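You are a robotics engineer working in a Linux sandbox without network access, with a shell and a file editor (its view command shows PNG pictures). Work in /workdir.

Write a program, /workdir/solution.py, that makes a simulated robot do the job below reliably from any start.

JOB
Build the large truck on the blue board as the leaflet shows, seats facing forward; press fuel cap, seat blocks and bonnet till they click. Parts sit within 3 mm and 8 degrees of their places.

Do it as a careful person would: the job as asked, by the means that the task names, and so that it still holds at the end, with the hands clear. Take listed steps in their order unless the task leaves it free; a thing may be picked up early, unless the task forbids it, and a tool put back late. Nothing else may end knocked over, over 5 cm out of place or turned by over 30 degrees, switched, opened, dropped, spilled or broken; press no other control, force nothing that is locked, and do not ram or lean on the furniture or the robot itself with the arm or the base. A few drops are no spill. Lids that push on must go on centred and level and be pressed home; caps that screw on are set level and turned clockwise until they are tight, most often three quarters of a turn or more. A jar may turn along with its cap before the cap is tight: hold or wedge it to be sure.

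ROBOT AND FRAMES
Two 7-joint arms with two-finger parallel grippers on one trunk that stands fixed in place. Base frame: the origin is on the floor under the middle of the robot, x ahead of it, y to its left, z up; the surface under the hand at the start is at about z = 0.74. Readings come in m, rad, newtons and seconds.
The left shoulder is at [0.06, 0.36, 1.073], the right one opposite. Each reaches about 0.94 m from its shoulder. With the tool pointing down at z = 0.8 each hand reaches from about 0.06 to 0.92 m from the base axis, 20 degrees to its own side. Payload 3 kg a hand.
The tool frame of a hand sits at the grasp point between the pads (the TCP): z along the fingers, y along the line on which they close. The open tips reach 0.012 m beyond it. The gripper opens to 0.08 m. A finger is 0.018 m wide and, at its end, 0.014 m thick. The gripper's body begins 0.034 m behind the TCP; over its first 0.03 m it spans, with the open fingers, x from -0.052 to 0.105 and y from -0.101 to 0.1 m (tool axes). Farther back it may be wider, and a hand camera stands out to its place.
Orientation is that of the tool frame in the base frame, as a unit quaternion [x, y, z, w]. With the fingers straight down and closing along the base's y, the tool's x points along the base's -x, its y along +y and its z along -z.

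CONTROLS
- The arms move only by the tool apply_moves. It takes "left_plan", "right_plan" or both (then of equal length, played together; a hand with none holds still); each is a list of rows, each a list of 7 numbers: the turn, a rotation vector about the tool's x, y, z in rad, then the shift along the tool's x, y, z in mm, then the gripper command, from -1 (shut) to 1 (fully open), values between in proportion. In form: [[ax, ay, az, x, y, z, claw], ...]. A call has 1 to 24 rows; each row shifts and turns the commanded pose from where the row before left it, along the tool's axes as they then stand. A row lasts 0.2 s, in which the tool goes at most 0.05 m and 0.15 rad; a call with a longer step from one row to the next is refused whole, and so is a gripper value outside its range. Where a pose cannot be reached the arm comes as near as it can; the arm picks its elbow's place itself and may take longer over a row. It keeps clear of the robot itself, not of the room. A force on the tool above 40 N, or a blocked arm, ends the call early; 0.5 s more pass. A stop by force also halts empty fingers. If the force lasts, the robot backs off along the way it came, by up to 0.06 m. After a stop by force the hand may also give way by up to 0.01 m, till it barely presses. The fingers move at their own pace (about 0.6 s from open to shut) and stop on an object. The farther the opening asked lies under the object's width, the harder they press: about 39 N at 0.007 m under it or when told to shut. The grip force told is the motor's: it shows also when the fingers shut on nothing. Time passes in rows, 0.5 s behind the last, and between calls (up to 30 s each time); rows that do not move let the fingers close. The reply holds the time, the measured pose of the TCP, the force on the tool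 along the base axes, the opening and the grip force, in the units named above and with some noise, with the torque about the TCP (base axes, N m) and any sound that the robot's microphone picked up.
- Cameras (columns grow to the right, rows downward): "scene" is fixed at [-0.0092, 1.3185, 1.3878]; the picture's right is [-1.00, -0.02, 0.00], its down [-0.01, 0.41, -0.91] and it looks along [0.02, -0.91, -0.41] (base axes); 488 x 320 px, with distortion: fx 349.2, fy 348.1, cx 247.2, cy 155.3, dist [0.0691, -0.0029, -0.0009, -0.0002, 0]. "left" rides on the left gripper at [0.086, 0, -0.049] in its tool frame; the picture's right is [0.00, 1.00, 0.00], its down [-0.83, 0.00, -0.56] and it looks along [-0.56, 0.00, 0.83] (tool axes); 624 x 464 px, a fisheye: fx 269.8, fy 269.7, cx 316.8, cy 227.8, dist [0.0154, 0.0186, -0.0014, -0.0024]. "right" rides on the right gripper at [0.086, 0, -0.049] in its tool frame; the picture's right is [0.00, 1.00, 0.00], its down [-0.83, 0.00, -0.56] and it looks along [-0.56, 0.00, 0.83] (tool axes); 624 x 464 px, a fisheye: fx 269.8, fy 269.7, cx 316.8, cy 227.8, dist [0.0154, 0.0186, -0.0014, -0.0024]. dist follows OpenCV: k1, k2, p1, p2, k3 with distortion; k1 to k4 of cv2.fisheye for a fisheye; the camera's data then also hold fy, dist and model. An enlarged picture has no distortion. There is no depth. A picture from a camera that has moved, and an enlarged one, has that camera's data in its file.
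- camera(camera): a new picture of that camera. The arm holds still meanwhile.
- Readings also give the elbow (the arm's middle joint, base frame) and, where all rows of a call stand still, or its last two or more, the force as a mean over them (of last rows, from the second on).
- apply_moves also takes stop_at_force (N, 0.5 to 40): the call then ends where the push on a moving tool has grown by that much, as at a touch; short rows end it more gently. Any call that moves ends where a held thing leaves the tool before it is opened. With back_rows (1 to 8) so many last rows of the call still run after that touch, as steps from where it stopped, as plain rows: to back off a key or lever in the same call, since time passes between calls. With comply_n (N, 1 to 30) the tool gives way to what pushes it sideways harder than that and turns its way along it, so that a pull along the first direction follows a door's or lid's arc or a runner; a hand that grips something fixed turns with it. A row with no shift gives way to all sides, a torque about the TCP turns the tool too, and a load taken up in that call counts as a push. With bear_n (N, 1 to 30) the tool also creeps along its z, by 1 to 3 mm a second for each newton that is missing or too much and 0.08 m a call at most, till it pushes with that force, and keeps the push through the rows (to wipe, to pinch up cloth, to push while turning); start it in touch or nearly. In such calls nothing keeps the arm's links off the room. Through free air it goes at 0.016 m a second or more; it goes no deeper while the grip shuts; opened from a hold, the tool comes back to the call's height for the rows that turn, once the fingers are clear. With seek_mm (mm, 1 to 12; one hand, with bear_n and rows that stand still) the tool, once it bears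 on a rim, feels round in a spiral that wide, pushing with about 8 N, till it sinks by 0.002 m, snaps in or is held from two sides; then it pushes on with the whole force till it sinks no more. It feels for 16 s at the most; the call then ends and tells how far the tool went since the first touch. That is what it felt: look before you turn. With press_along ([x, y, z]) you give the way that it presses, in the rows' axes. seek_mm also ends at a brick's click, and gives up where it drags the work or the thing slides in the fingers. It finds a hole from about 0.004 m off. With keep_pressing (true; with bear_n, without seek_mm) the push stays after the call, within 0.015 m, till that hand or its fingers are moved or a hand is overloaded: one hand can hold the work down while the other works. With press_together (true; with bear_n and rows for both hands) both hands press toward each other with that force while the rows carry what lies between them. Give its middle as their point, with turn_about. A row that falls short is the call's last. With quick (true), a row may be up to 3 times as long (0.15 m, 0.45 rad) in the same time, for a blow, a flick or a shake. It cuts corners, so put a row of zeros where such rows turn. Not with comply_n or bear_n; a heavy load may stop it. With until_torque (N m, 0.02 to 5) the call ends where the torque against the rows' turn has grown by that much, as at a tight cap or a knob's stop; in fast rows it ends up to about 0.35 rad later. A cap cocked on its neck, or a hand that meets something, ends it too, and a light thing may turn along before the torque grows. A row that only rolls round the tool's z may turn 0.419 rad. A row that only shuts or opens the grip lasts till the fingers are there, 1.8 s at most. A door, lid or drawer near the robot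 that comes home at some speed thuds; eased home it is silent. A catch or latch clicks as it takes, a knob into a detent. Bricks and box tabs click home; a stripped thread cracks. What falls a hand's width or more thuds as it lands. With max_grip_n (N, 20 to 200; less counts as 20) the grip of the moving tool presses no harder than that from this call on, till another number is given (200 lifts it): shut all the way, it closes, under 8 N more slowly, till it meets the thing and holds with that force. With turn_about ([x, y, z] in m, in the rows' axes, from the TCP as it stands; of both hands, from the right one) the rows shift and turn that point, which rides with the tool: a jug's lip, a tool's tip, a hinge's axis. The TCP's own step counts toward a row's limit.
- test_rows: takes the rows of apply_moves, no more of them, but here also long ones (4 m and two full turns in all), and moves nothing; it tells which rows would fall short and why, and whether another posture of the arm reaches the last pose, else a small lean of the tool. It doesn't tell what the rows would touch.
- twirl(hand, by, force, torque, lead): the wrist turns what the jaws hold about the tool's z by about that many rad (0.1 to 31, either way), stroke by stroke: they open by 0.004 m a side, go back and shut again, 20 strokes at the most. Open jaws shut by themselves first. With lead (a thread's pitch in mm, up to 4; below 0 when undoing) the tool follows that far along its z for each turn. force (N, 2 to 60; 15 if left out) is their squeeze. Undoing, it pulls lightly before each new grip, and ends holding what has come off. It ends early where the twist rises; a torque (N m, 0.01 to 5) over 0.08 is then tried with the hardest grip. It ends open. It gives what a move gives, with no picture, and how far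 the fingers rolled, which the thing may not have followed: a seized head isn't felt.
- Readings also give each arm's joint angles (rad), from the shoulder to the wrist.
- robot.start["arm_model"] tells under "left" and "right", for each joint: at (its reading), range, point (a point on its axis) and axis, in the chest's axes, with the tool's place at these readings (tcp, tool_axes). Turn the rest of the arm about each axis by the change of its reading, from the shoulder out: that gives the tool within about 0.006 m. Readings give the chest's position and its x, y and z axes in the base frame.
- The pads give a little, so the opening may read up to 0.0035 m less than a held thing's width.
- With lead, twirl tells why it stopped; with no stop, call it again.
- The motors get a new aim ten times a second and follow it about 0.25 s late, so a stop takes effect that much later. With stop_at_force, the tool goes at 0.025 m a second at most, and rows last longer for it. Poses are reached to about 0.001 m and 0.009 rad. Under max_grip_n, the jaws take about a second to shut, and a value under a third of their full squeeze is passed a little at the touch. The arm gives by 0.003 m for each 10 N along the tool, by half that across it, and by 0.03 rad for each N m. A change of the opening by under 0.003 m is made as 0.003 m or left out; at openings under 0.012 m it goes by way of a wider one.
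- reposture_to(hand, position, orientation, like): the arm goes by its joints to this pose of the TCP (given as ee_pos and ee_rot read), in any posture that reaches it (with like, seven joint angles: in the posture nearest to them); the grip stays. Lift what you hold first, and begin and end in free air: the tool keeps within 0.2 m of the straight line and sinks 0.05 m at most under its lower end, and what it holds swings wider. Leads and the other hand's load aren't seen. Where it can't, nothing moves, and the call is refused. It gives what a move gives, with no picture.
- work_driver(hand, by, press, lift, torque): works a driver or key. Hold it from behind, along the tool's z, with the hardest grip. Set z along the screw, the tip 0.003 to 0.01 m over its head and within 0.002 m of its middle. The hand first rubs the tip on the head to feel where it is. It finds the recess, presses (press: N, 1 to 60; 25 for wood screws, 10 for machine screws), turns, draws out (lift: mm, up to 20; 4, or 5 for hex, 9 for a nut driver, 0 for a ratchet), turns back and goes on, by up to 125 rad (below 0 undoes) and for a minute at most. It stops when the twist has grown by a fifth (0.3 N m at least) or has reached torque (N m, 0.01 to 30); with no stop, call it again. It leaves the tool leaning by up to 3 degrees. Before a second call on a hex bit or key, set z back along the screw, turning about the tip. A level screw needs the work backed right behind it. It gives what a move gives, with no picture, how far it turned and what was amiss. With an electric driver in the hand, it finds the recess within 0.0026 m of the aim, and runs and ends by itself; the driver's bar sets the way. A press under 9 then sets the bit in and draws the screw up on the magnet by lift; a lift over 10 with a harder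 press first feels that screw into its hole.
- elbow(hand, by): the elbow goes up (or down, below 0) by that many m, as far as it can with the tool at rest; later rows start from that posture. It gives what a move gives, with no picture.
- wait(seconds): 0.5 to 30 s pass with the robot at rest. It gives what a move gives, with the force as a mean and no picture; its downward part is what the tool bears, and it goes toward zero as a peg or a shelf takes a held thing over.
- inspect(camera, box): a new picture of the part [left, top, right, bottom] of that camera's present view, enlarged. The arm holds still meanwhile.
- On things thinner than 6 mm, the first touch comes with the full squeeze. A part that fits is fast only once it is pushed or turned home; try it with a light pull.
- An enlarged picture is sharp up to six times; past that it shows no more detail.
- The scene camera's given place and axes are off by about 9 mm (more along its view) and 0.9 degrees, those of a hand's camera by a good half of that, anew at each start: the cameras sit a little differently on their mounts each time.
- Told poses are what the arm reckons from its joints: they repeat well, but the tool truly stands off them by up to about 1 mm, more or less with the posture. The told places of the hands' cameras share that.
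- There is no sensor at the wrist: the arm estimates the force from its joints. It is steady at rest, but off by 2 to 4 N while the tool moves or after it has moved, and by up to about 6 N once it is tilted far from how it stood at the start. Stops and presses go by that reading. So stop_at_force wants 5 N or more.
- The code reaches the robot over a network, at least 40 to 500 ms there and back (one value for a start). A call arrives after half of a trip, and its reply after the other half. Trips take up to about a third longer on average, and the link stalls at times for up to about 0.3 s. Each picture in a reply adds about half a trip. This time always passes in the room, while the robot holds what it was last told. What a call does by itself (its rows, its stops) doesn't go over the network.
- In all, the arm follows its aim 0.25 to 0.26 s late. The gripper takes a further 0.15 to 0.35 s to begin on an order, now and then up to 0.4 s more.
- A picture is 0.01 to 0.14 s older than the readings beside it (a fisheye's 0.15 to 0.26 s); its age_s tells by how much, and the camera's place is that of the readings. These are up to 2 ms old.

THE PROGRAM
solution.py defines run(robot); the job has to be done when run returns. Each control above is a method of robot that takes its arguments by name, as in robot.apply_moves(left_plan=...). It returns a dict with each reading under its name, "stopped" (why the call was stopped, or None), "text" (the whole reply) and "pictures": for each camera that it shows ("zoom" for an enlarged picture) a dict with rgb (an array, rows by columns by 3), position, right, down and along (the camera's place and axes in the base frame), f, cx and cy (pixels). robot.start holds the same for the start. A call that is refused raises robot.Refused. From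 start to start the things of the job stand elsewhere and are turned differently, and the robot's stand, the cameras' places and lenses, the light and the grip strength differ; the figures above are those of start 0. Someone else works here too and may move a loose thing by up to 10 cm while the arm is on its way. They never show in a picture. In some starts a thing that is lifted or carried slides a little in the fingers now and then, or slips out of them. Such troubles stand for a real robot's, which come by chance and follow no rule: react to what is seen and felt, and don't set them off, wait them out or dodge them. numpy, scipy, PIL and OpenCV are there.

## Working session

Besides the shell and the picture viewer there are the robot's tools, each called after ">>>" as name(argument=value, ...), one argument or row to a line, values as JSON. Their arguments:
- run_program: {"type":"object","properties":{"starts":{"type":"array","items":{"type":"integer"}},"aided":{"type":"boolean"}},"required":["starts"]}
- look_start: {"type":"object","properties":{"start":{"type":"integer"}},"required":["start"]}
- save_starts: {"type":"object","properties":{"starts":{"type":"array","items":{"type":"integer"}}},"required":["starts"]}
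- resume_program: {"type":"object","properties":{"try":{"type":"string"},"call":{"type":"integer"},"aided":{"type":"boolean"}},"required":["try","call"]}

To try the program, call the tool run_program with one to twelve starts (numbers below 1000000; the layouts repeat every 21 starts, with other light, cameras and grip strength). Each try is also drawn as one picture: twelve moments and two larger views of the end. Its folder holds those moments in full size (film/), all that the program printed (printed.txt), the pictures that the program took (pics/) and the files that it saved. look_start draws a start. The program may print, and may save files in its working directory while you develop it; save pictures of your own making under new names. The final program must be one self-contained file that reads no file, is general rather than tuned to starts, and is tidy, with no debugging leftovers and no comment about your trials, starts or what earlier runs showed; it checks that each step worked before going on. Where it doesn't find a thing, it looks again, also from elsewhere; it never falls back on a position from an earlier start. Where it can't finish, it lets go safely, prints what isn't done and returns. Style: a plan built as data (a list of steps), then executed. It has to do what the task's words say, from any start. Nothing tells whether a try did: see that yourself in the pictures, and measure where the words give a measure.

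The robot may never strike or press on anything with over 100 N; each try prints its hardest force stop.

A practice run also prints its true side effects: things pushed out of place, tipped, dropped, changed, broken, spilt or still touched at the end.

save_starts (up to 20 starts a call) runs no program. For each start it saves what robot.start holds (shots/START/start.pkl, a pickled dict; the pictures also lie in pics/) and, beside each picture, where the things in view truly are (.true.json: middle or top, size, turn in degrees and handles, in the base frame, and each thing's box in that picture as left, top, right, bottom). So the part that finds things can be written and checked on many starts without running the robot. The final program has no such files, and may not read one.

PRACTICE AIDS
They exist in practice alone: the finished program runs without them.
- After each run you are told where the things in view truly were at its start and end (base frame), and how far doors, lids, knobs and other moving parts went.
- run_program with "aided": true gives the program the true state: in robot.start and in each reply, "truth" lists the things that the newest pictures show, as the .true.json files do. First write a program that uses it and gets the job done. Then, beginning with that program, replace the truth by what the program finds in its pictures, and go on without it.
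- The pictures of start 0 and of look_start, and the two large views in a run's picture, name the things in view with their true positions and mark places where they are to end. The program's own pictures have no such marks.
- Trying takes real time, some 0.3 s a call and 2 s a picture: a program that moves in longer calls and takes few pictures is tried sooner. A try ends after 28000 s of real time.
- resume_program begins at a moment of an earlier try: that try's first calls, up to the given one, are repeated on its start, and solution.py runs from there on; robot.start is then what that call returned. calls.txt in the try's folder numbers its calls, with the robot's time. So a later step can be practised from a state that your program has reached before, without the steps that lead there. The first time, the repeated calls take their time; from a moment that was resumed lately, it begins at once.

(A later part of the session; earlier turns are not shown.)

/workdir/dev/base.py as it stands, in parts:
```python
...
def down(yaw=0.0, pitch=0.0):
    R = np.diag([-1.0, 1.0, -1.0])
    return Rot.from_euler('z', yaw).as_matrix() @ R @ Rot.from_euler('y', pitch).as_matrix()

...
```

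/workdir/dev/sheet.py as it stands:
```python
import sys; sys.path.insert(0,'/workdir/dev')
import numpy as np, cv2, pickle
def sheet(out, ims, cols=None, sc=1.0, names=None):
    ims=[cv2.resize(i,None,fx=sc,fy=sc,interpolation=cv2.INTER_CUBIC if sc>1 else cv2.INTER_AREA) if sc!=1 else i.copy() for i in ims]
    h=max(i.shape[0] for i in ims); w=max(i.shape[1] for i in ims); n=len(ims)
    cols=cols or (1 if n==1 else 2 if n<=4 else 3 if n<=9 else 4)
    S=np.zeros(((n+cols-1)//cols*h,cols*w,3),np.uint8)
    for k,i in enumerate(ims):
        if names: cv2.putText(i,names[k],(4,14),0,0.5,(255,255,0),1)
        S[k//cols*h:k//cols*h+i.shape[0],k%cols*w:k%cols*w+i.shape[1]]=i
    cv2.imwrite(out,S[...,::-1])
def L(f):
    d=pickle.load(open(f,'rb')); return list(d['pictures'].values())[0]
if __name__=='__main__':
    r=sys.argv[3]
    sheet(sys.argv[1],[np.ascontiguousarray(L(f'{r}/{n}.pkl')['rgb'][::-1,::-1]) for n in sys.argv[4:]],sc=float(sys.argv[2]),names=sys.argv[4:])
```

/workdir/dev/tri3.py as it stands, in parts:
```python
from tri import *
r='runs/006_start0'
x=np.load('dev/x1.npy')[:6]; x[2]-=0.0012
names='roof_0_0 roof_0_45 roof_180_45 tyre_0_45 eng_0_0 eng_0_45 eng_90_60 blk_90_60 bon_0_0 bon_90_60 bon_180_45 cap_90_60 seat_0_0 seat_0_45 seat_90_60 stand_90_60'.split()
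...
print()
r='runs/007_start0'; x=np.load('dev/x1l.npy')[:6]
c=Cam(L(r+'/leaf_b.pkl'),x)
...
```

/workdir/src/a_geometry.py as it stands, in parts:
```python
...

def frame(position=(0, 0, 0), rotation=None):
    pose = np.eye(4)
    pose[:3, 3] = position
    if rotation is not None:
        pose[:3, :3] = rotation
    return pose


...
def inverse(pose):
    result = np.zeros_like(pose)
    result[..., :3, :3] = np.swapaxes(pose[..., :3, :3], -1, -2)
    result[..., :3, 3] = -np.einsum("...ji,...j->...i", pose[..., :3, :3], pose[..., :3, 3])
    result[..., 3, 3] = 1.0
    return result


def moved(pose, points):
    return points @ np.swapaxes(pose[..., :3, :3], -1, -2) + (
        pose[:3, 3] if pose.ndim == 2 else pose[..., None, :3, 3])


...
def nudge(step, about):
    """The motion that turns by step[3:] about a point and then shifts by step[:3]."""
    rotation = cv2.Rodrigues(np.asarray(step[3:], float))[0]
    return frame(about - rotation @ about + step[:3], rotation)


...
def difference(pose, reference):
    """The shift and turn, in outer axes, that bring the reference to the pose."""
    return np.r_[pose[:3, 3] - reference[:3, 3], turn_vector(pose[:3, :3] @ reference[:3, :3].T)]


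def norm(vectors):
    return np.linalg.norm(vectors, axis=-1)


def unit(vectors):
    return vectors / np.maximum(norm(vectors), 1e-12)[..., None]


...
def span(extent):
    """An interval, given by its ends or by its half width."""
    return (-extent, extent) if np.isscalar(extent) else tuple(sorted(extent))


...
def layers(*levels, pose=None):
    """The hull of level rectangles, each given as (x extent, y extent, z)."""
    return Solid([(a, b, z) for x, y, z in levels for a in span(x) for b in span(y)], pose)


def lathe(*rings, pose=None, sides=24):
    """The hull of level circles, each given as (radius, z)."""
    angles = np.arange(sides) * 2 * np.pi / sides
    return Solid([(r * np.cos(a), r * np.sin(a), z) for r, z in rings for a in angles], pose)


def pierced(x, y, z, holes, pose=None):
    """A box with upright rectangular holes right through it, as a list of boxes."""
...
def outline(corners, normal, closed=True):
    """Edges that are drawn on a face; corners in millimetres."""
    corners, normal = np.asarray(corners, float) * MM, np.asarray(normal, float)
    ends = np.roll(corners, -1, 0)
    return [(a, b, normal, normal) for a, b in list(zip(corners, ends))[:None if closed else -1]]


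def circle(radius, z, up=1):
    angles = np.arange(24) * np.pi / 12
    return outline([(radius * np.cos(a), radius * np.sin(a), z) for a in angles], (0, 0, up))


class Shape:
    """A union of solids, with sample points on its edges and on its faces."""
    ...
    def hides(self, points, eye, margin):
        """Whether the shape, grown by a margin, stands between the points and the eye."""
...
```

View /tmp/a.png

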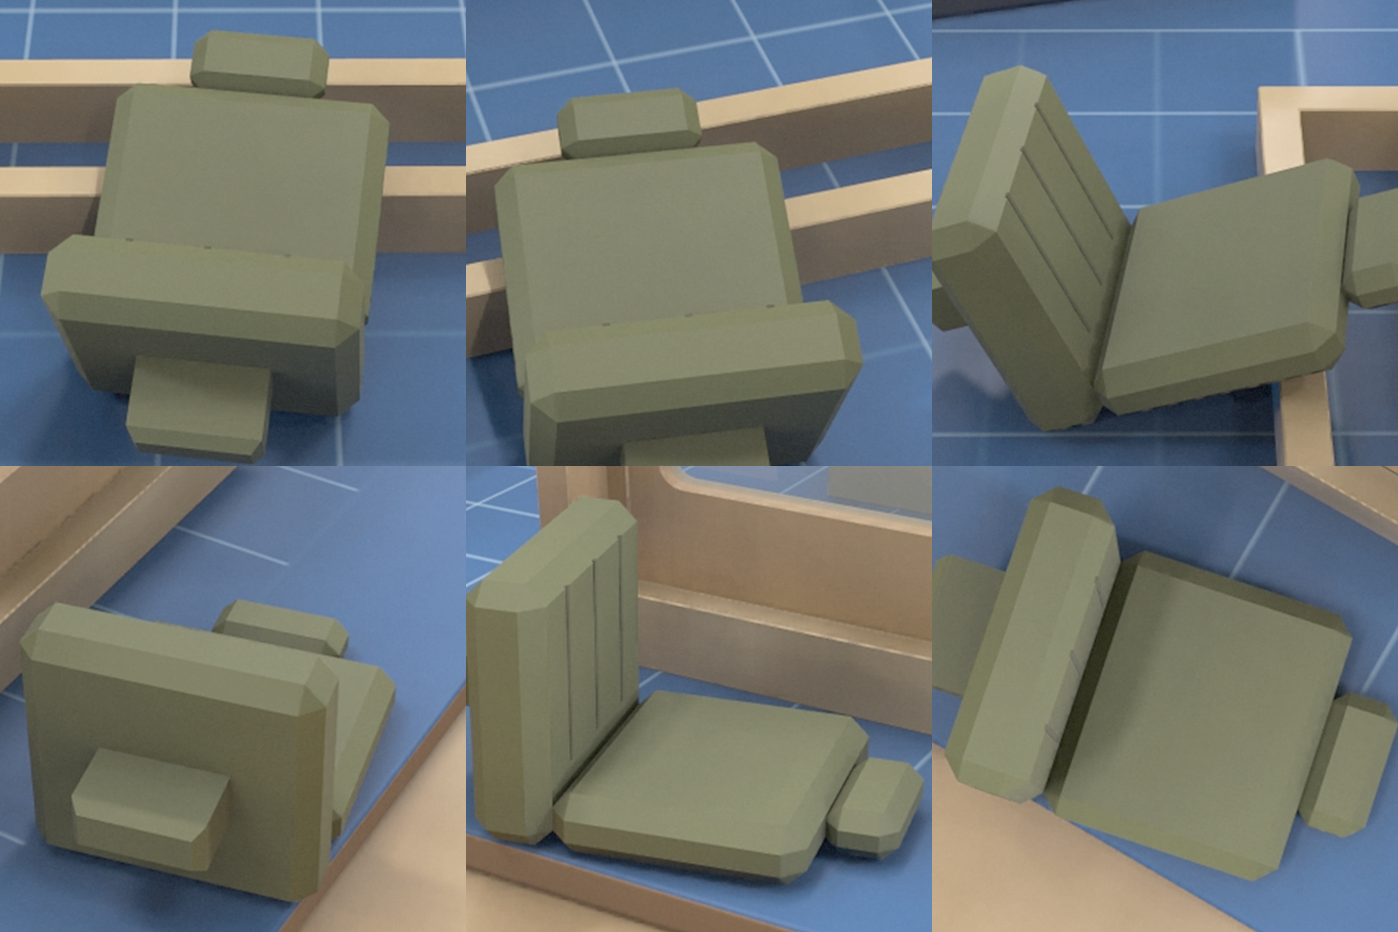

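```bash
cd /workdir && cat > src/b_models.py <<'EOF'


# ---------------------------------------------------------------- the kit
# Sizes are in millimetres. The truck's frame lies on the board under the truck's middle,
# with x toward its front and y to its left.

SIDES = (1, -1)
POCKETS = [(x, y) for x in (-38.0, 10.0) for y in (28.0, -28.0)]
DOORWAYS = [(x, y) for y in (57.0, -57.0) for x in (-29.0, 29.0)]
DOOR_STANDS = [(x, y) for x in (-245.0, -355.0) for y in (20.0, 85.0)]
SEAT_STANDS = [(x, -145.0) for x in (-140.0, -75.0, -10.0, 55.0)]
TABLE_LEVEL = -5.0


def around(centre, half):
    return centre - half, centre + half


def truck_shape():
    pockets = [(around(x, 14.2), around(y, 15.2)) for x, y in POCKETS] + [((44, 58), 42)]
    solids = [box(60.5, 61.5, (20, 31)), *pierced(60.5, 55, (31, 37), pockets),
              box((72, 144.5), 40.5, (25, 44)), *pierced((72, 144.5), 40.5, (44, 66), [((72, 141), 37)]),
              *pierced((79, 133), 22, (44, 50.5), [((84, 128), 17)]),
              box((-144.5, -72), 40.5, (25, 53)), *pierced((-144.5, -72), 40.5, (53, 66), [((-141, -72), 37)]),
              lathe((5, 53), (5, 67), (3.8, 70), pose=at(-107)), lathe((4.5, 66), (4.5, 71), (3.7, 72.5), pose=at(-88, -51))]
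    for end in SIDES:
        solids += pierced((60.5 * end, 72 * end), 61.7, (31, 66), [((63.8 * end, 68.4 * end), 52.2)])
        solids += [box((60.5 * end, 72 * end), 61.7, (20, 31)), box((144.5 * end, 151 * end), 58, (22, 30))]
        for side in SIDES:
            solids += [box((72 * end, 144.5 * end), (40.5 * side, 61.7 * side), (58, 66)),
                       lathe((27, -10), (27, 10), pose=at(107 * end, 51 * side, 27, roll=90)),
                       box((55.4 * end, 60.5 * end), (55 * side, 59 * side), (31, 62))]
            solids += [box((51.2 * end, 60.5 * end), (a * side, b * side), (37, 62)) for a, b in ((52.5, 55), (59, 61.5))]
    for side in SIDES:
        solids += [box(60.5, (59 * side, 61.5 * side), (31, 37)), box(2.6, (55 * side, 59 * side), (31, 62))]
        solids += [box(6.6, (a * side, b * side), (37, 62)) for a, b in ((52.5, 55), (59, 61.5))]
    return Shape(solids, spacing=3.0)


def stands_shape():
    solids = []
    for x, y in SEAT_STANDS:
        solids += pierced(18, 15, (0, 10), [(3.4, 7.4)], at(x, y))
    for x, y in DOOR_STANDS:
        solids += pierced(30, 7, (0, 10), [(25.6, 2.2)], at(x, y))
    for x in (-298.0, -377.0):
        solids += pierced(7, 57, (0, 10), [(2.4, 52.2)], at(x, -110))
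    solids += pierced(12, 47, (0, 10), [(7.2, 42.2)], at(-230, -110))
    return Shape(solids, spacing=3.0)


BOARD_X, BOARD_Y = (-425.0, 420.0), (-205.0, 115.0)
TRUCK = truck_shape()
STANDS = stands_shape()
BOARD = Shape([box(BOARD_X, BOARD_Y, (TABLE_LEVEL, 0))], spacing=12.0)


def panel_shape(facing, windows):
    """A panel whose wings point along x times facing."""
    solids = [box(1.75, 52, (0, 58))]
    for side in SIDES:
        solids += [box(1.75, (52 * side, 60 * side), (16, 58)),
                   box((1.75 * facing, 11 * facing), (55 * side, 60 * side), (16, 58))]
    marks = [edge for side in SIDES for y, z in windows for edge in window(1.75 * side, y, z, side)]
    return Shape(solids, marks)


def window(x, y, z, side, swap=False):
    """The straight parts of a rounded window frame on an upright face."""
    (y0, y1), (z0, z1) = span(y), span(z)
    lines = [[(x, y0 + 4, level), (x, y1 - 4, level)] for level in (z0, z1)]
    lines += [[(x, edge, z0 + 4), (x, edge, z1 - 4)] for edge in (y0, y1)]
    order = [1, 0, 2] if swap else [0, 1, 2]
    return [edge for line in lines
            for edge in outline(np.array(line)[:, order], np.array([side, 0, 0])[order], closed=False)]


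SHAPES = {
    "fuel cap": Shape([lathe((8.5, 0), (8.5, 12.8), (7.3, 14))], spacing=1.5),
    "seat block": Shape([box(13.9, 14.9, (0, 8)), *pierced(13.9, 14.9, (8, 18), [(3.3, 7.3)])], spacing=1.5),
    "dashboard": Shape([box(6.5, 41.5, (0, 27)), box((-8, 7), 44, (27, 43), bevel=2),
                        lathe((11, -1), (11, 1), pose=at(-15.5, 28, 43, pitch=-65))]),
    "seat": Shape([box(15, 16, (0, 8), bevel=2), box((-15, -8), 16, (8, 38), bevel=2),
                   box((-14.5, -8.5), 8, (38, 46), bevel=1.6), layers((3, 7, 0), (3, 7, -6.5), (2, 6, -8))], spacing=1.5),
    "engine": Shape([box(22, 17, (0, 12)), lathe((7.5, 12), (7.5, 18.5))]
                    + [box(20, (8 * side, 15 * side), (12, 18), bevel=1.5) for side in SIDES]),
    "bonnet": Shape([box(33.5, 36, (0, 6)), layers((35, 44, 6), (35, 44, 7.5), (32, 41, 9)),
                     box(20, 15, (8, 20), bevel=1.5)]),
    "back panel": panel_shape(1, [(20, (35, 49))]),
    "windscreen": panel_shape(-1, [((3, 47), (24, 52)), ((-47, -3), (24, 52))]),
    "door": Shape([box(25, 1.6, (0, 72))], [edge for side in SIDES for edge in window(1.6 * side, 19, (41, 65), side, swap=True)]),
    "roof": Shape([box(62, 52, (0, 4)), layers((72, 64, 4), (72, 64, 8), (69, 61, 10)), lathe((19, 10), (19, 22))], spacing=3.0),
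    "spare tyre": Shape([lathe((26, 0), (26, 20))], circle(14, 20) + circle(14, 0, -1)),
}
EOF
cat > src/c_vision.py <<'EOF'


# ---------------------------------------------------------------- pictures and model fitting

class View:
    """An enlarged picture, with the pose of the camera that took it."""

    def __init__(self, picture, pose):
        self.pose = pose
        self.focal = picture["f"]
        self.middle = np.array([picture["cx"], picture["cy"]])
        self.size = np.array(picture["rgb"].shape[1::-1])
        self.image = cv2.GaussianBlur(np.log(picture["rgb"].astype(np.float32) + 10), (0, 0), 0.9)
        self.noise = max(0.004, 3 * float(np.median(norm(self.image[:, 2:] - self.image[:, :-2]))) / 2)
        self.blockers = []

    @property
    def eye(self):
        return self.pose[:3, 3]

    def project(self, points):
        """Pixel positions and depths."""
        local = (points - self.eye) @ self.pose[:3, :3]
        depth = np.maximum(local[..., 2], 1e-3)
        return self.middle + self.focal * local[..., :2] / depth[..., None], depth

    def rays(self, pixels):
        flat = (pixels - self.middle) / self.focal
        return unit(np.concatenate([flat, np.ones_like(flat[..., :1])], -1) @ self.pose[:3, :3].T)

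    def holds(self, pixels, border=4):
        return ((pixels > border) & (pixels < self.size - 1 - border)).all(-1)

    def read(self, pixels, image=None):
        """The values of an image at a table of pixel positions."""
        return cv2.remap(self.image if image is None else image, pixels.astype(np.float32), None,
                         cv2.INTER_LINEAR, borderMode=cv2.BORDER_REPLICATE)

    def sees(self, points, obstacles, margin=0.4 * MM):
        """Which points are in the picture and are not behind any of the (shape, pose) pairs."""
        seen = self.holds(self.project(points)[0])
        for shape, pose in [*obstacles, *self.blockers]:
            if seen.any():
                back = inverse(pose)
                near = moved(back, points[seen] + 1.5 * MM * unit(self.eye - points[seen]))
                seen[seen] = ~shape.hides(near, moved(back, self.eye), margin)
        return seen


def visible_edges(view, shape, pose, obstacles):
    """The numbers of the edge samples of a shape that show in a view."""
    eye = moved(inverse(pose), view.eye)
    sight = unit(eye - shape.points)
    facing_a, facing_b = (sight * shape.side_a).sum(1), (sight * shape.side_b).sum(1)
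    shows = np.where(shape.rounded, facing_a * facing_b <= 0, np.maximum(facing_a, facing_b) > 0.03)
    shows &= np.abs((sight * shape.tangents).sum(1)) < 0.95
    shows &= view.holds(view.project(moved(pose, shape.points))[0])
    index = np.flatnonzero(shows)
    index = index[~shape.hides(shape.points[index] + 0.3 * MM * sight[index], eye, -0.03 * MM)]
    return index[view.sees(moved(pose, shape.points[index]), obstacles)]


class Matches:
    """Candidate picture edges across the projected model edges, for one view."""

    def __init__(self, view, points, tangents, reach, lines=False):
        self.view = view
        self.pixels, depth = view.project(points)
        along = unit(view.project(points + MM * tangents)[0] - self.pixels)
        self.normals = along[:, ::-1] * [-1, 1]
        self.scale = view.focal / depth
        half = int(np.ceil(max(2.0, reach * np.median(self.scale)))) + 3
        steps = np.arange(-half, half + 1.0)
        across = self.pixels[:, None] + self.normals[:, None] * steps[:, None]
        before, middle, after = (view.read(across + k * along[:, None]) for k in (-1.5, 0, 1.5))
        profile = (before + middle + after) / 3
        if lines:
            red = profile[..., 0]
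            strength = (red[:, 2:-2] - np.maximum(red[:, :-4], red[:, 4:])) / 2
            strength = np.pad(strength * (profile[..., 2] > red + 0.1).all(1, keepdims=True), ((0, 0), (1, 1)))
        else:
            strength = norm(profile[:, 2:] - profile[:, :-2]) / 2 - norm(after - before)[:, 1:-1] / 3
        low, peak, high = strength[:, :-2], strength[:, 1:-1], strength[:, 2:]
        is_peak = (peak > low) & (peak >= high) & (peak > 0.7 * view.noise)
        self.offsets = steps[2:-2] + np.where(is_peak, 0.5 * (high - low) / np.maximum(2 * peak - low - high, 1e-9), 0)
        self.support = np.where(is_peak, np.abs(peak) / (np.abs(peak) + 2 * view.noise), 0)

    def choose(self, points, width):
        """For moved points: the gap to the likeliest edge in metres, its support, and the slope."""
        pixels, depth = self.view.project(points)
        gaps = (self.offsets - ((pixels - self.pixels) * self.normals).sum(1)[:, None]) / self.scale[:, None]
        width = np.maximum(width, 0.7 / self.scale)[:, None]
        merit = self.support * np.exp(-0.5 * (gaps / width) ** 2)
        best = np.arange(len(points)), merit.argmax(1)
        flat = (pixels - self.view.middle) / self.view.focal
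        slope = np.c_[self.normals, -(flat * self.normals).sum(1)] @ self.view.pose[:3, :3].T
        return gaps[best], merit[best], slope


@dataclass
class Fit:
    pose: np.ndarray
    score: float
    count: int
    information: np.ndarray = None


def fit(views, shape, pose, obstacles=(), reach=3 * MM, slack=(0.01, 0.3), rest=None):
    """Moves a shape until its edges lie on those in the views.

    slack is the expected error of the pose as (metres, radians), or a matrix that weighs a step
    from it; rest, if given, returns further (row, gap) pairs that tie a pose down.
    """
    prior = np.diag(np.repeat(slack, 3) ** -2.0) if np.ndim(slack) == 1 else slack
    start, information, merits = pose, prior, np.zeros(1)
    widths = [reach / 2]
    while widths[-1] > 0.3 * MM:
        widths.append(max(0.3 * MM, widths[-1] / 2))
    for width in widths:
        found = []
        for view in views:
            index = visible_edges(view, shape, pose, obstacles)
            if len(index):
                tangents = shape.tangents[index] @ pose[:3, :3].T
                found.append((index, Matches(view, moved(pose, shape.points[index]), tangents, 2.5 * width)))
        if not found:
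            return Fit(pose, 0.0, 0, prior)
        for _ in range(4):
            centre = moved(pose, shape.centre)
            away = np.r_[centre - moved(start, shape.centre), difference(pose, start)[3:]]
            information, pull, merits = prior.copy(), -prior @ away, []
            for index, matches in found:
                points = moved(pose, shape.points[index])
                gaps, merit, slope = matches.choose(points, width)
                rows = np.hstack([slope, np.cross(points - centre, slope)])
                weighted = rows.T * merit / (3 * width) ** 2
                information += weighted @ rows
                pull += weighted @ gaps
                merits.append(merit)
            pose = nudge(np.linalg.solve(information, pull), centre) @ pose
        merits = np.concatenate(merits)
    return Fit(pose, float(merits.mean()), len(merits), information)


def grid_lines():
    """Sample points and directions of the lines that are printed on the board."""
    xs, ys = np.arange(-380, 381, 20.0), np.arange(-185, 96, 20.0)
    rows = [(x + 10, y, 0, 1, 0, 0) for x in xs for y in ys] + [(x, y + 10, 0, 0, 1, 0) for x in xs for y in ys]
    return np.array(rows)[:, :3] * MM, np.array(rows)[:, 3:]


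GRID_POINTS, GRID_TANGENTS = grid_lines()
FIXTURES = (TRUCK, STANDS, BOARD)


def landmarks(view, site, obstacles, reach):
    """Matches for the fixed things at the site: a list of (points in the site's frame, matches)."""
    found = []
    for shape in FIXTURES:
        others = [(other, site) for other in (TRUCK, STANDS) if other is not shape]
        index = visible_edges(view, shape, site, [*others, *obstacles])
        found.append((shape.points[index], shape.tangents[index], False))
    shows = view.sees(moved(site, GRID_POINTS), [(TRUCK, site), (STANDS, site), *obstacles], 2 * MM)
    found.append((GRID_POINTS[shows], GRID_TANGENTS[shows], True))
    return [(points, Matches(view, moved(site, points), tangents @ site[:3, :3].T, reach, lines))
            for points, tangents, lines in found if len(points)]


def register(view, site, obstacles=(), reach=2 * MM, slack=(0.001, 0.003), about=None):
    """Corrects the pose of a view by the fixed things in it; returns the share that matched."""
    prior = np.diag(np.repeat(slack, 3) ** -2.0)
    about = view.eye.copy() if about is None else about
    total, merits = np.zeros(6), [np.zeros(1)]
    for width in (reach / 2, max(reach / 4, 0.3 * MM), 0.3 * MM):
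        found, seen = landmarks(view, site, obstacles, 2.5 * width), site
        for _ in range(4):
            information, pull, merits = prior.copy(), -prior @ total, [np.zeros(1)]
            for points, matches in found:
                points = moved(seen, points)
                gaps, merit, slope = matches.choose(points, width)
                rows = np.hstack([slope, np.cross(points - about, slope)])
                weighted = rows.T * merit / (3 * width) ** 2
                information += weighted @ rows
                pull += weighted @ gaps
                merits.append(merit)
            step = np.linalg.solve(information, pull)
            seen, total = nudge(step, about) @ seen, total + step
        view.pose = site @ inverse(seen) @ view.pose
    return float(np.concatenate(merits).mean())
EOF
cat > dev/lib.py <<'EOF'
import sys, os, glob, pickle, time
sys.path.insert(0,'/workdir/dev')
_src=''.join(open(f).read() for f in sorted(glob.glob('/workdir/src/*.py')))
open('/tmp/_all.py','w').write(_src)
exec(compile(_src,'/tmp/_all.py','exec'))
from sheet import sheet, L
np.set_printoptions(precision=2,suppress=True,linewidth=170)
def told(p):
    u,_,v=np.linalg.svd(np.stack([p['right'],p['down'],p['along']],1)); return frame(p['position'],u@v)
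def mkview(f,x):
    p=L(f); v=View(p,told(p)@nudge(x,np.zeros(3))); v.rgb=p['rgb']; v.name=os.path.basename(f)[:-4]; return v
def overlay(v,items,obst=(),gamma=0.75,crop=None,sc=1):
    im=(255*(v.rgb/255.)**gamma).astype(np.uint8)
    im=cv2.resize(im,None,fx=sc,fy=sc,interpolation=cv2.INTER_CUBIC)
    allp=[]
    for k,(s,p) in enumerate(items):
        idx=visible_edges(v,s,p,[o for j,o in enumerate(items) if j!=k and o[0] is not BOARD]+list(obst))
        uv=(v.project(moved(p,s.points[idx]))[0]+0.5)*sc-0.5; allp.append(uv)
        for a in uv: cv2.circle(im,(int(a[0]*16),int(a[1]*16)),14,(255,0,0) if k%2==0 else (0,255,0),-1,cv2.LINE_AA,4)
    if crop and len(allp[0]):
        c=(allp[0].min(0)+allp[0].max(0))/2; h=max((allp[0].max(0)-allp[0].min(0)).max()/2+15,30)
        im=cv2.resize(cv2.getRectSubPix(im,(int(2*h),int(2*h)),tuple(map(float,c))),(crop,crop),interpolation=cv2.INTER_AREA)
    return np.ascontiguousarray(im[::-1,::-1])
def edge_report(obs,shape,obst=(),width=0.5e-3,minn=6,thr=0.0):
    """obs: list of (view,pose). prints per straight edge the offset that the pictures show"""
    key=np.round(np.c_[shape.points-shape.tangents*(shape.points*shape.tangents).sum(1,keepdims=True),np.abs(shape.tangents)*1e-3]*1e3,1)+0.0
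    keys,gid=np.unique(key,axis=0,return_inverse=True); gid=gid.ravel()
    off=np.zeros((len(keys),3))
    for w in (width,width/2,0.25e-3):
        A=np.zeros((len(keys),3,3)); b=np.zeros((len(keys),3)); n=np.zeros(len(keys)); m=np.zeros(len(keys))
        for v,p in obs:
            idx=visible_edges(v,shape,p,obst)
            if not len(idx): continue
            P=moved(p,shape.points[idx]); M=Matches(v,P,shape.tangents[idx]@p[:3,:3].T,3*width)
            g,me,sl=M.choose(P+off[gid[idx]]@p[:3,:3].T,w); sl=sl@p[:3,:3]
            np.add.at(A,gid[idx],me[:,None,None]*sl[:,:,None]*sl[:,None]); np.add.at(b,gid[idx],(me*g)[:,None]*sl); np.add.at(n,gid[idx],1); np.add.at(m,gid[idx],me)
        off+=np.linalg.solve(A+np.eye(3)*(0.03*m+1e-3)[:,None,None],b[...,None])[...,0]
    out=[]
    for k in np.lexsort(keys.T):
        if n[k]<minn or keys[k,3:].max()<0.99 or abs(off[k]).max()*1e3<thr: continue
        ax=keys[k,3:].argmax(); o=[i for i in range(3) if i!=ax]
        out.append('%s(%.1f,%.1f)>(%.1f,%.1f)s%d'%('xyz'[ax],*keys[k,o],*(keys[k,o]+off[k,o]*1e3),10*m[k]/n[k]))
    print(' '.join(out))
SITE0=at(465,65,745,yaw=-90)
EOF
cat > dev/m0.py <<'EOF'
from lib import *
V={}
for r,x in (('runs/006_start0',np.load('dev/x1.npy')[:6]-[0,0,.0012,0,0,0]),('runs/007_start0',np.load('dev/x1l.npy')[:6])):
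    for f in sorted(glob.glob(r+'/*.pkl')):
        if '/f_' in f or any(k in f for k in ('hand','fing','arm','leaf')): continue
        v=mkview(f,x); t=time.time(); p0=v.pose.copy(); s=register(v,SITE0,reach=3*MM,slack=(0.002,0.003))
        V[('L' if '007' in r else 'R')+v.name]=v
        if 'cal' in f or '/t1' in f: print(v.name,round(s,2),difference(v.pose,p0)*1e3,round(time.time()-t,2))
pickle.dump({k:(v.pose) for k,v in V.items()},open('/tmp/poses.pkl','wb'))
sheet('/tmp/a.png',[overlay(V[n],[(TRUCK,SITE0),(STANDS,SITE0),(BOARD,SITE0)]) for n in ('Rt1_0_35','Rt0_0_35','Rt2_180_35','Lcal_0_15')])
print('truck'); edge_report([(v,SITE0) for k,v in V.items() if k[:2]=='Rt' and 'tyre' not in k],TRUCK,minn=14,thr=0.15)
print('stands'); edge_report([(v,SITE0) for k,v in V.items() if 'cal' not in k],STANDS,width=1e-3,minn=14,thr=0.15)
print('board'); edge_report([(v,SITE0) for k,v in V.items()],BOARD,width=4e-3)
EOF
python3 dev/m0.py
```

```text
cal_-80_10 0.47 [-0.36  0.76 -0.04 -0.38  0.19  0.61] 0.24
cal_-80_40 0.45 [-1.04  1.21 -0.36 -2.43  0.12  1.  ] 0.23
cal_0_10 0.51 [-0.12 -0.22  0.22  1.28 -0.19 -0.09] 0.32
cal_0_40 0.45 [ 0.25 -0.35  1.22  0.92  2.56  0.54] 0.23
cal_180_10 0.52 [-0.06  0.5   0.01 -1.82 -0.19  0.09] 0.26
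cal_180_40 0.43 [ 0.16  0.99  0.55 -1.38 -0.21  0.37] 0.27
cal_90_10 0.46 [-0.55 -0.03  0.05  0.45 -0.57  0.09] 0.3
cal_90_40 0.46 [-0.36  0.66  0.   -0.7  -1.75  0.28] 0.34
t1_-80_35 0.5 [-0.39  1.65 -0.45 -5.28  0.92  0.11] 0.15
t1_0_0 0.45 [-0.19 -0.51 -0.43  1.92 -0.23  0.09] 0.1
t1_0_35 0.49 [ 0.28  0.04  0.63 -0.62  3.32  0.67] 0.13
t1_0_65 0.52 [-0.39  0.38  1.18 -1.76  0.57 -0.51] 0.13
t1_180_35 0.52 [ 0.16  0.54  0.28 -1.65 -0.41 -0.14] 0.15
t1_90_35 0.55 [ 0.16 -0.31 -0.89  3.93 -0.63 -0.04] 0.15
cal_-180_15 0.38 [-1.81 -0.36  2.48 -1.03 -2.87  0.12] 0.11
cal_-90_15 0.39 [-0.59 -2.64  2.33  3.59 -0.67 -0.63] 0.15
cal_0_15 0.37 [ 0.34 -2.71  2.1   4.55  1.6  -0.36] 0.13
cal_90_15 0.34 [ 1.14 -2.61  1.93  4.73  3.74 -0.66] 0.11
truck
x(-61.5,20.0)>(-60.3,19.3)s0 x(-55.0,31.0)>(-55.5,30.8)s5 x(-43.2,31.0)>(-43.3,31.9)s4 x(-42.0,31.0)>(-42.4,30.4)s3 x(-12.8,31.0)>(-12.5,30.5)s4 x(12.8,31.0)>(12.2,31.4)s6 x(42.0,31.0)>(42.2,31.0)s4 x(55.0,31.0)>(54.8,31.1)s6 x(59.0,31.0)>(59.1,31.7)s4 x(-61.5,37.0)>(-61.9,37.1)s7 x(-59.0,37.0)>(-59.5,37.1)s8 x(-52.5,37.0)>(-52.5,37.2)s4 x(59.0,37.0)>(59.5,36.9)s8 x(61.5,37.0)>(61.9,37.0)s6 x(-37.0,44.0)>(-37.2,44.0)s3 x(-22.0,44.0)>(-21.7,44.2)s8 x(-17.0,44.0)>(-18.0,43.2)s3 x(17.0,44.0)>(17.5,43.9)s5 x(22.0,44.0)>(21.8,44.1)s1 x(37.0,44.0)>(37.0,44.6)s4 x(-22.0,50.5)>(-21.9,50.8)s8 x(-17.0,50.5)>(-17.3,50.7)s7 x(17.0,50.5)>(17.2,50.7)s7 x(22.0,50.5)>(21.9,50.9)s8 x(-37.0,53.0)>(-36.6,54.3)s5 x(37.0,53.0)>(37.0,53.4)s5 x(-61.5,62.0)>(-61.8,62.0)s7 x(-59.0,62.0)>(-59.5,62.1)s7 x(52.5,62.0)>(52.5,61.8)s7 x(59.0,62.0)>(59.6,61.9)s7 x(61.5,62.0)>(61.9,61.9)s7 x(-61.7,66.0)>(-61.8,65.6)s4 x(-52.2,66.0)>(-52.0,65.9)s8 x(-37.0,66.0)>(-36.8,66.0)s8 x(37.0,66.0)>(36.8,65.8)s8 x(52.2,66.0)>(52.1,65.8)s8 x(61.7,66.0)>(61.8,65.7)s5 y(-72.0,20.0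)>(-71.4,20.6)s1 y(72.0,20.0)>(71.5,20.6)s1 y(-144.5,22.0)>(-145.3,22.3)s1 y(144.5,22.0)>(145.4,22.2)s2 y(-80.0,27.0)>(-79.9,27.2)s5 y(80.0,27.0)>(79.9,27.3)s5 y(-151.0,30.0)>(-150.8,30.2)s3 y(151.0,30.0)>(150.8,30.2)s3 y(-63.8,31.0)>(-64.0,31.0)s9 y(-52.2,31.0)>(-52.0,32.5)s4 y(-23.8,31.0)>(-23.8,31.9)s5 y(-4.2,31.0)>(-4.4,32.0)s7 y(24.2,31.0)>(24.7,31.7)s3 y(44.0,31.0)>(43.7,30.4)s3 y(58.0,31.0)>(58.4,31.6)s3 y(63.8,31.0)>(64.0,31.0)s9 y(-60.5,37.0)>(-60.2,37.4)s4 y(-51.2,37.0)>(-50.6,37.6)s1 y(24.2,37.0)>(24.4,37.0)s7 y(44.0,37.0)>(43.8,36.9)s7 y(51.2,37.0)>(51.1,37.4)s1 y(58.0,37.0)>(58.2,37.2)s5 y(60.5,37.0)>(60.4,37.3)s4 y(72.0,44.0)>(71.3,44.1)s4 y(84.0,44.0)>(84.4,44.0)s4 y(128.0,44.0)>(128.0,44.5)s1 y(79.0,50.5)>(79.1,51.0)s8 y(84.0,50.5)>(83.6,50.4)s8 y(128.0,50.5)>(128.2,50.9)s8 y(133.0,50.5)>(132.7,50.8)s8 y(-141.0,53.0)>(-140.8,53.8)s4 y(-72.0,53.0)>(-71.8,53.0)s2 y(-60.5,62.0)>(-60.0,62.3)s7 y(-55.4,62.0)>(-55.9,63.2)s0 y(-51.2,62.0)>(-49.4,61.7)s3 y(6.6,62.0)>(6.9,61.9)s7 y(51.2,62.0)>(49.4,61.6)s2 y(55.4,62.0)>(55.7,61.3)s0 y(60.5,62.0)>(60.2,62.0)s5 y(-144.5,66.0)>(-144.7,65.8)s7 y(-141.0,66.0)>(-140.7,65.8)s7 y(-72.0,66.0)>(-71.5,66.0)s7 y(-68.4,66.0)>(-68.3,65.8)s8 y(-60.5,66.0)>(-60.5,65.8)s7 y(60.5,66.0)>(60.6,65.8)s7 y(68.4,66.0)>(68.3,65.8)s8 y(72.0,66.0)>(71.6,65.9)s8 y(141.0,66.0)>(140.6,66.0)s8 y(144.5,66.0)>(144.7,65.9)s7 z(-60.5,-61.7)>(-60.3,-61.6)s3 z(72.0,-61.7)>(71.9,-61.9)s2 z(-60.5,-61.5)>(-60.2,-61.6)s3 z(-51.2,-61.5)>(-51.3,-62.3)s2 z(-6.6,-61.5)>(-6.7,-61.8)s6 z(6.6,-61.5)>(6.8,-61.7)s6 z(51.2,-61.5)>(51.1,-62.3)s2 z(60.5,-61.5)>(60.7,-61.3)s2 z(-55.4,-59.0)>(-55.0,-58.9)s0 z(-51.2,-59.0)>(-51.4,-59.2)s3 z(51.2,-59.0)>(51.1,-59.2)s3 z(55.4,-59.0)>(55.6,-60.1)s2 z(-51.2,-55.0)>(-50.7,-55.5)s3 z(6.6,-55.0)>(6.8,-55.0)s6 z(51.2,-55.0)>(50.5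,-55.4)s4 z(-60.5,-52.5)>(-60.3,-52.6)s5 z(-51.2,-52.5)>(-51.5,-52.6)s2 z(6.6,-52.5)>(6.8,-52.5)s7 z(72.0,-37.0)>(71.5,-36.9)s5 z(72.0,37.0)>(71.6,36.8)s7 z(-60.5,52.5)>(-60.7,52.8)s5 z(-51.2,52.5)>(-51.4,52.5)s1 z(6.6,52.5)>(6.8,52.6)s7 z(60.5,52.5)>(60.8,52.8)s6 z(-51.2,55.0)>(-50.9,55.6)s1 z(51.2,55.0)>(50.3,55.6)s3 z(-55.4,59.0)>(-55.4,59.3)s0 z(-51.2,59.0)>(-50.6,59.0)s3 z(6.6,59.0)>(6.8,59.6)s7 z(51.2,59.0)>(50.9,59.0)s2 z(-51.2,61.5)>(-51.3,62.1)s3 z(-6.6,61.5)>(-6.6,61.9)s6 z(6.6,61.5)>(6.8,61.7)s6 z(51.2,61.5)>(50.7,60.3)s3 z(-60.5,61.7)>(-60.3,61.6)s2
stands
x(-67.8,0.0)>(-67.1,-0.3)s2 x(22.2,0.0)>(21.9,-0.0)s2 x(27.0,0.0)>(27.3,-0.3)s4 x(78.0,0.0)>(77.6,1.1)s6 x(-167.0,10.0)>(-167.2,9.6)s4 x(-162.2,10.0)>(-162.3,10.2)s3 x(-157.0,10.0)>(-157.2,10.0)s5 x(-152.4,10.0)>(-152.4,9.8)s8 x(-152.2,10.0)>(-152.1,9.8)s4 x(-67.8,10.0)>(-67.2,9.1)s3 x(-63.0,10.0)>(-62.8,10.2)s3 x(-57.8,10.0)>(-57.3,10.0)s1 x(-53.0,10.0)>(-52.2,9.8)s3 x(13.0,10.0)>(12.7,9.8)s5 x(17.8,10.0)>(18.0,9.7)s5 x(22.2,10.0)>(22.7,9.2)s2 x(27.0,10.0)>(27.1,10.9)s1 x(78.0,10.0)>(77.9,9.7)s5 x(87.2,10.0)>(87.4,10.2)s0 x(92.0,10.0)>(92.6,10.4)s0 y(-384.0,0.0)>(-383.5,-0.5)s5 y(-379.4,0.0)>(-378.3,-0.8)s4 y(-374.6,0.0)>(-374.8,0.9)s5 y(-370.0,0.0)>(-370.1,-0.5)s2 y(-305.0,0.0)>(-304.2,-1.9)s3 y(-300.4,0.0)>(-298.8,2.7)s2 y(-295.6,0.0)>(-295.6,-0.5)s3 y(-291.0,0.0)>(-292.3,0.1)s4 y(-275.0,0.0)>(-276.1,0.5)s3 y(-242.0,0.0)>(-241.8,-0.9)s2 y(-237.2,0.0)>(-238.8,0.1)s1 y(-222.8,0.0)>(-222.0,0.5)s1 y(-218.0,0.0)>(-218.5,-1.4)s0 y(-122.0,0.0)>(-123.3,-1.2)s7 y(-57.0,0.0)>(-57.0,0.2)s6 y(8.0,0.0)>(7.8,0.0)s7 y(73.0,0.0)>(71.9,-0.6)s5 y(-379.4,10.0)>(-379.2,9.9)s2 y(-374.6,10.0)>(-375.1,9.2)s3 y(-370.0,10.0)>(-369.8,10.1)s3 y(-325.0,10.0)>(-325.0,9.8)s7 y(-305.0,10.0)>(-304.7,10.0)s0 y(-300.4,10.0)>(-300.5,8.8)s1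 y(-295.6,10.0)>(-295.7,10.5)s1 y(-291.0,10.0)>(-291.8,9.3)s2 y(-275.0,10.0)>(-275.8,9.5)s3 y(-237.2,10.0)>(-237.8,9.6)s3 y(-222.8,10.0)>(-222.6,9.6)s2 y(-218.0,10.0)>(-217.8,9.7)s3 y(-215.0,10.0)>(-214.8,9.9)s5 y(-158.0,10.0)>(-158.0,9.7)s6 y(-136.6,10.0)>(-136.5,9.8)s7 y(-122.0,10.0)>(-121.8,10.0)s8 y(-57.0,10.0)>(-57.0,9.8)s8 y(-13.4,10.0)>(-13.5,9.8)s8 y(8.0,10.0)>(8.0,9.8)s8 z(-158.0,-160.0)>(-157.8,-159.9)s6 z(-218.0,-157.0)>(-218.2,-157.5)s3 z(8.0,-130.0)>(8.0,-130.2)s6 z(-242.0,-63.0)>(-241.4,-63.3)s1 z(-305.0,-53.0)>(-307.0,-53.7)s0
board
x(-205.0,-5.0)>(-202.1,-5.3)s0 x(115.0,-5.0)>(114.5,-4.4)s2 x(-205.0,0.0)>(-202.2,-2.3)s0 x(115.0,0.0)>(114.8,0.0)s2 y(-425.0,-5.0)>(-429.9,-2.4)s2 y(-425.0,0.0)>(-430.7,-1.1)s1 y(420.0,0.0)>(420.6,0.0)s0
```

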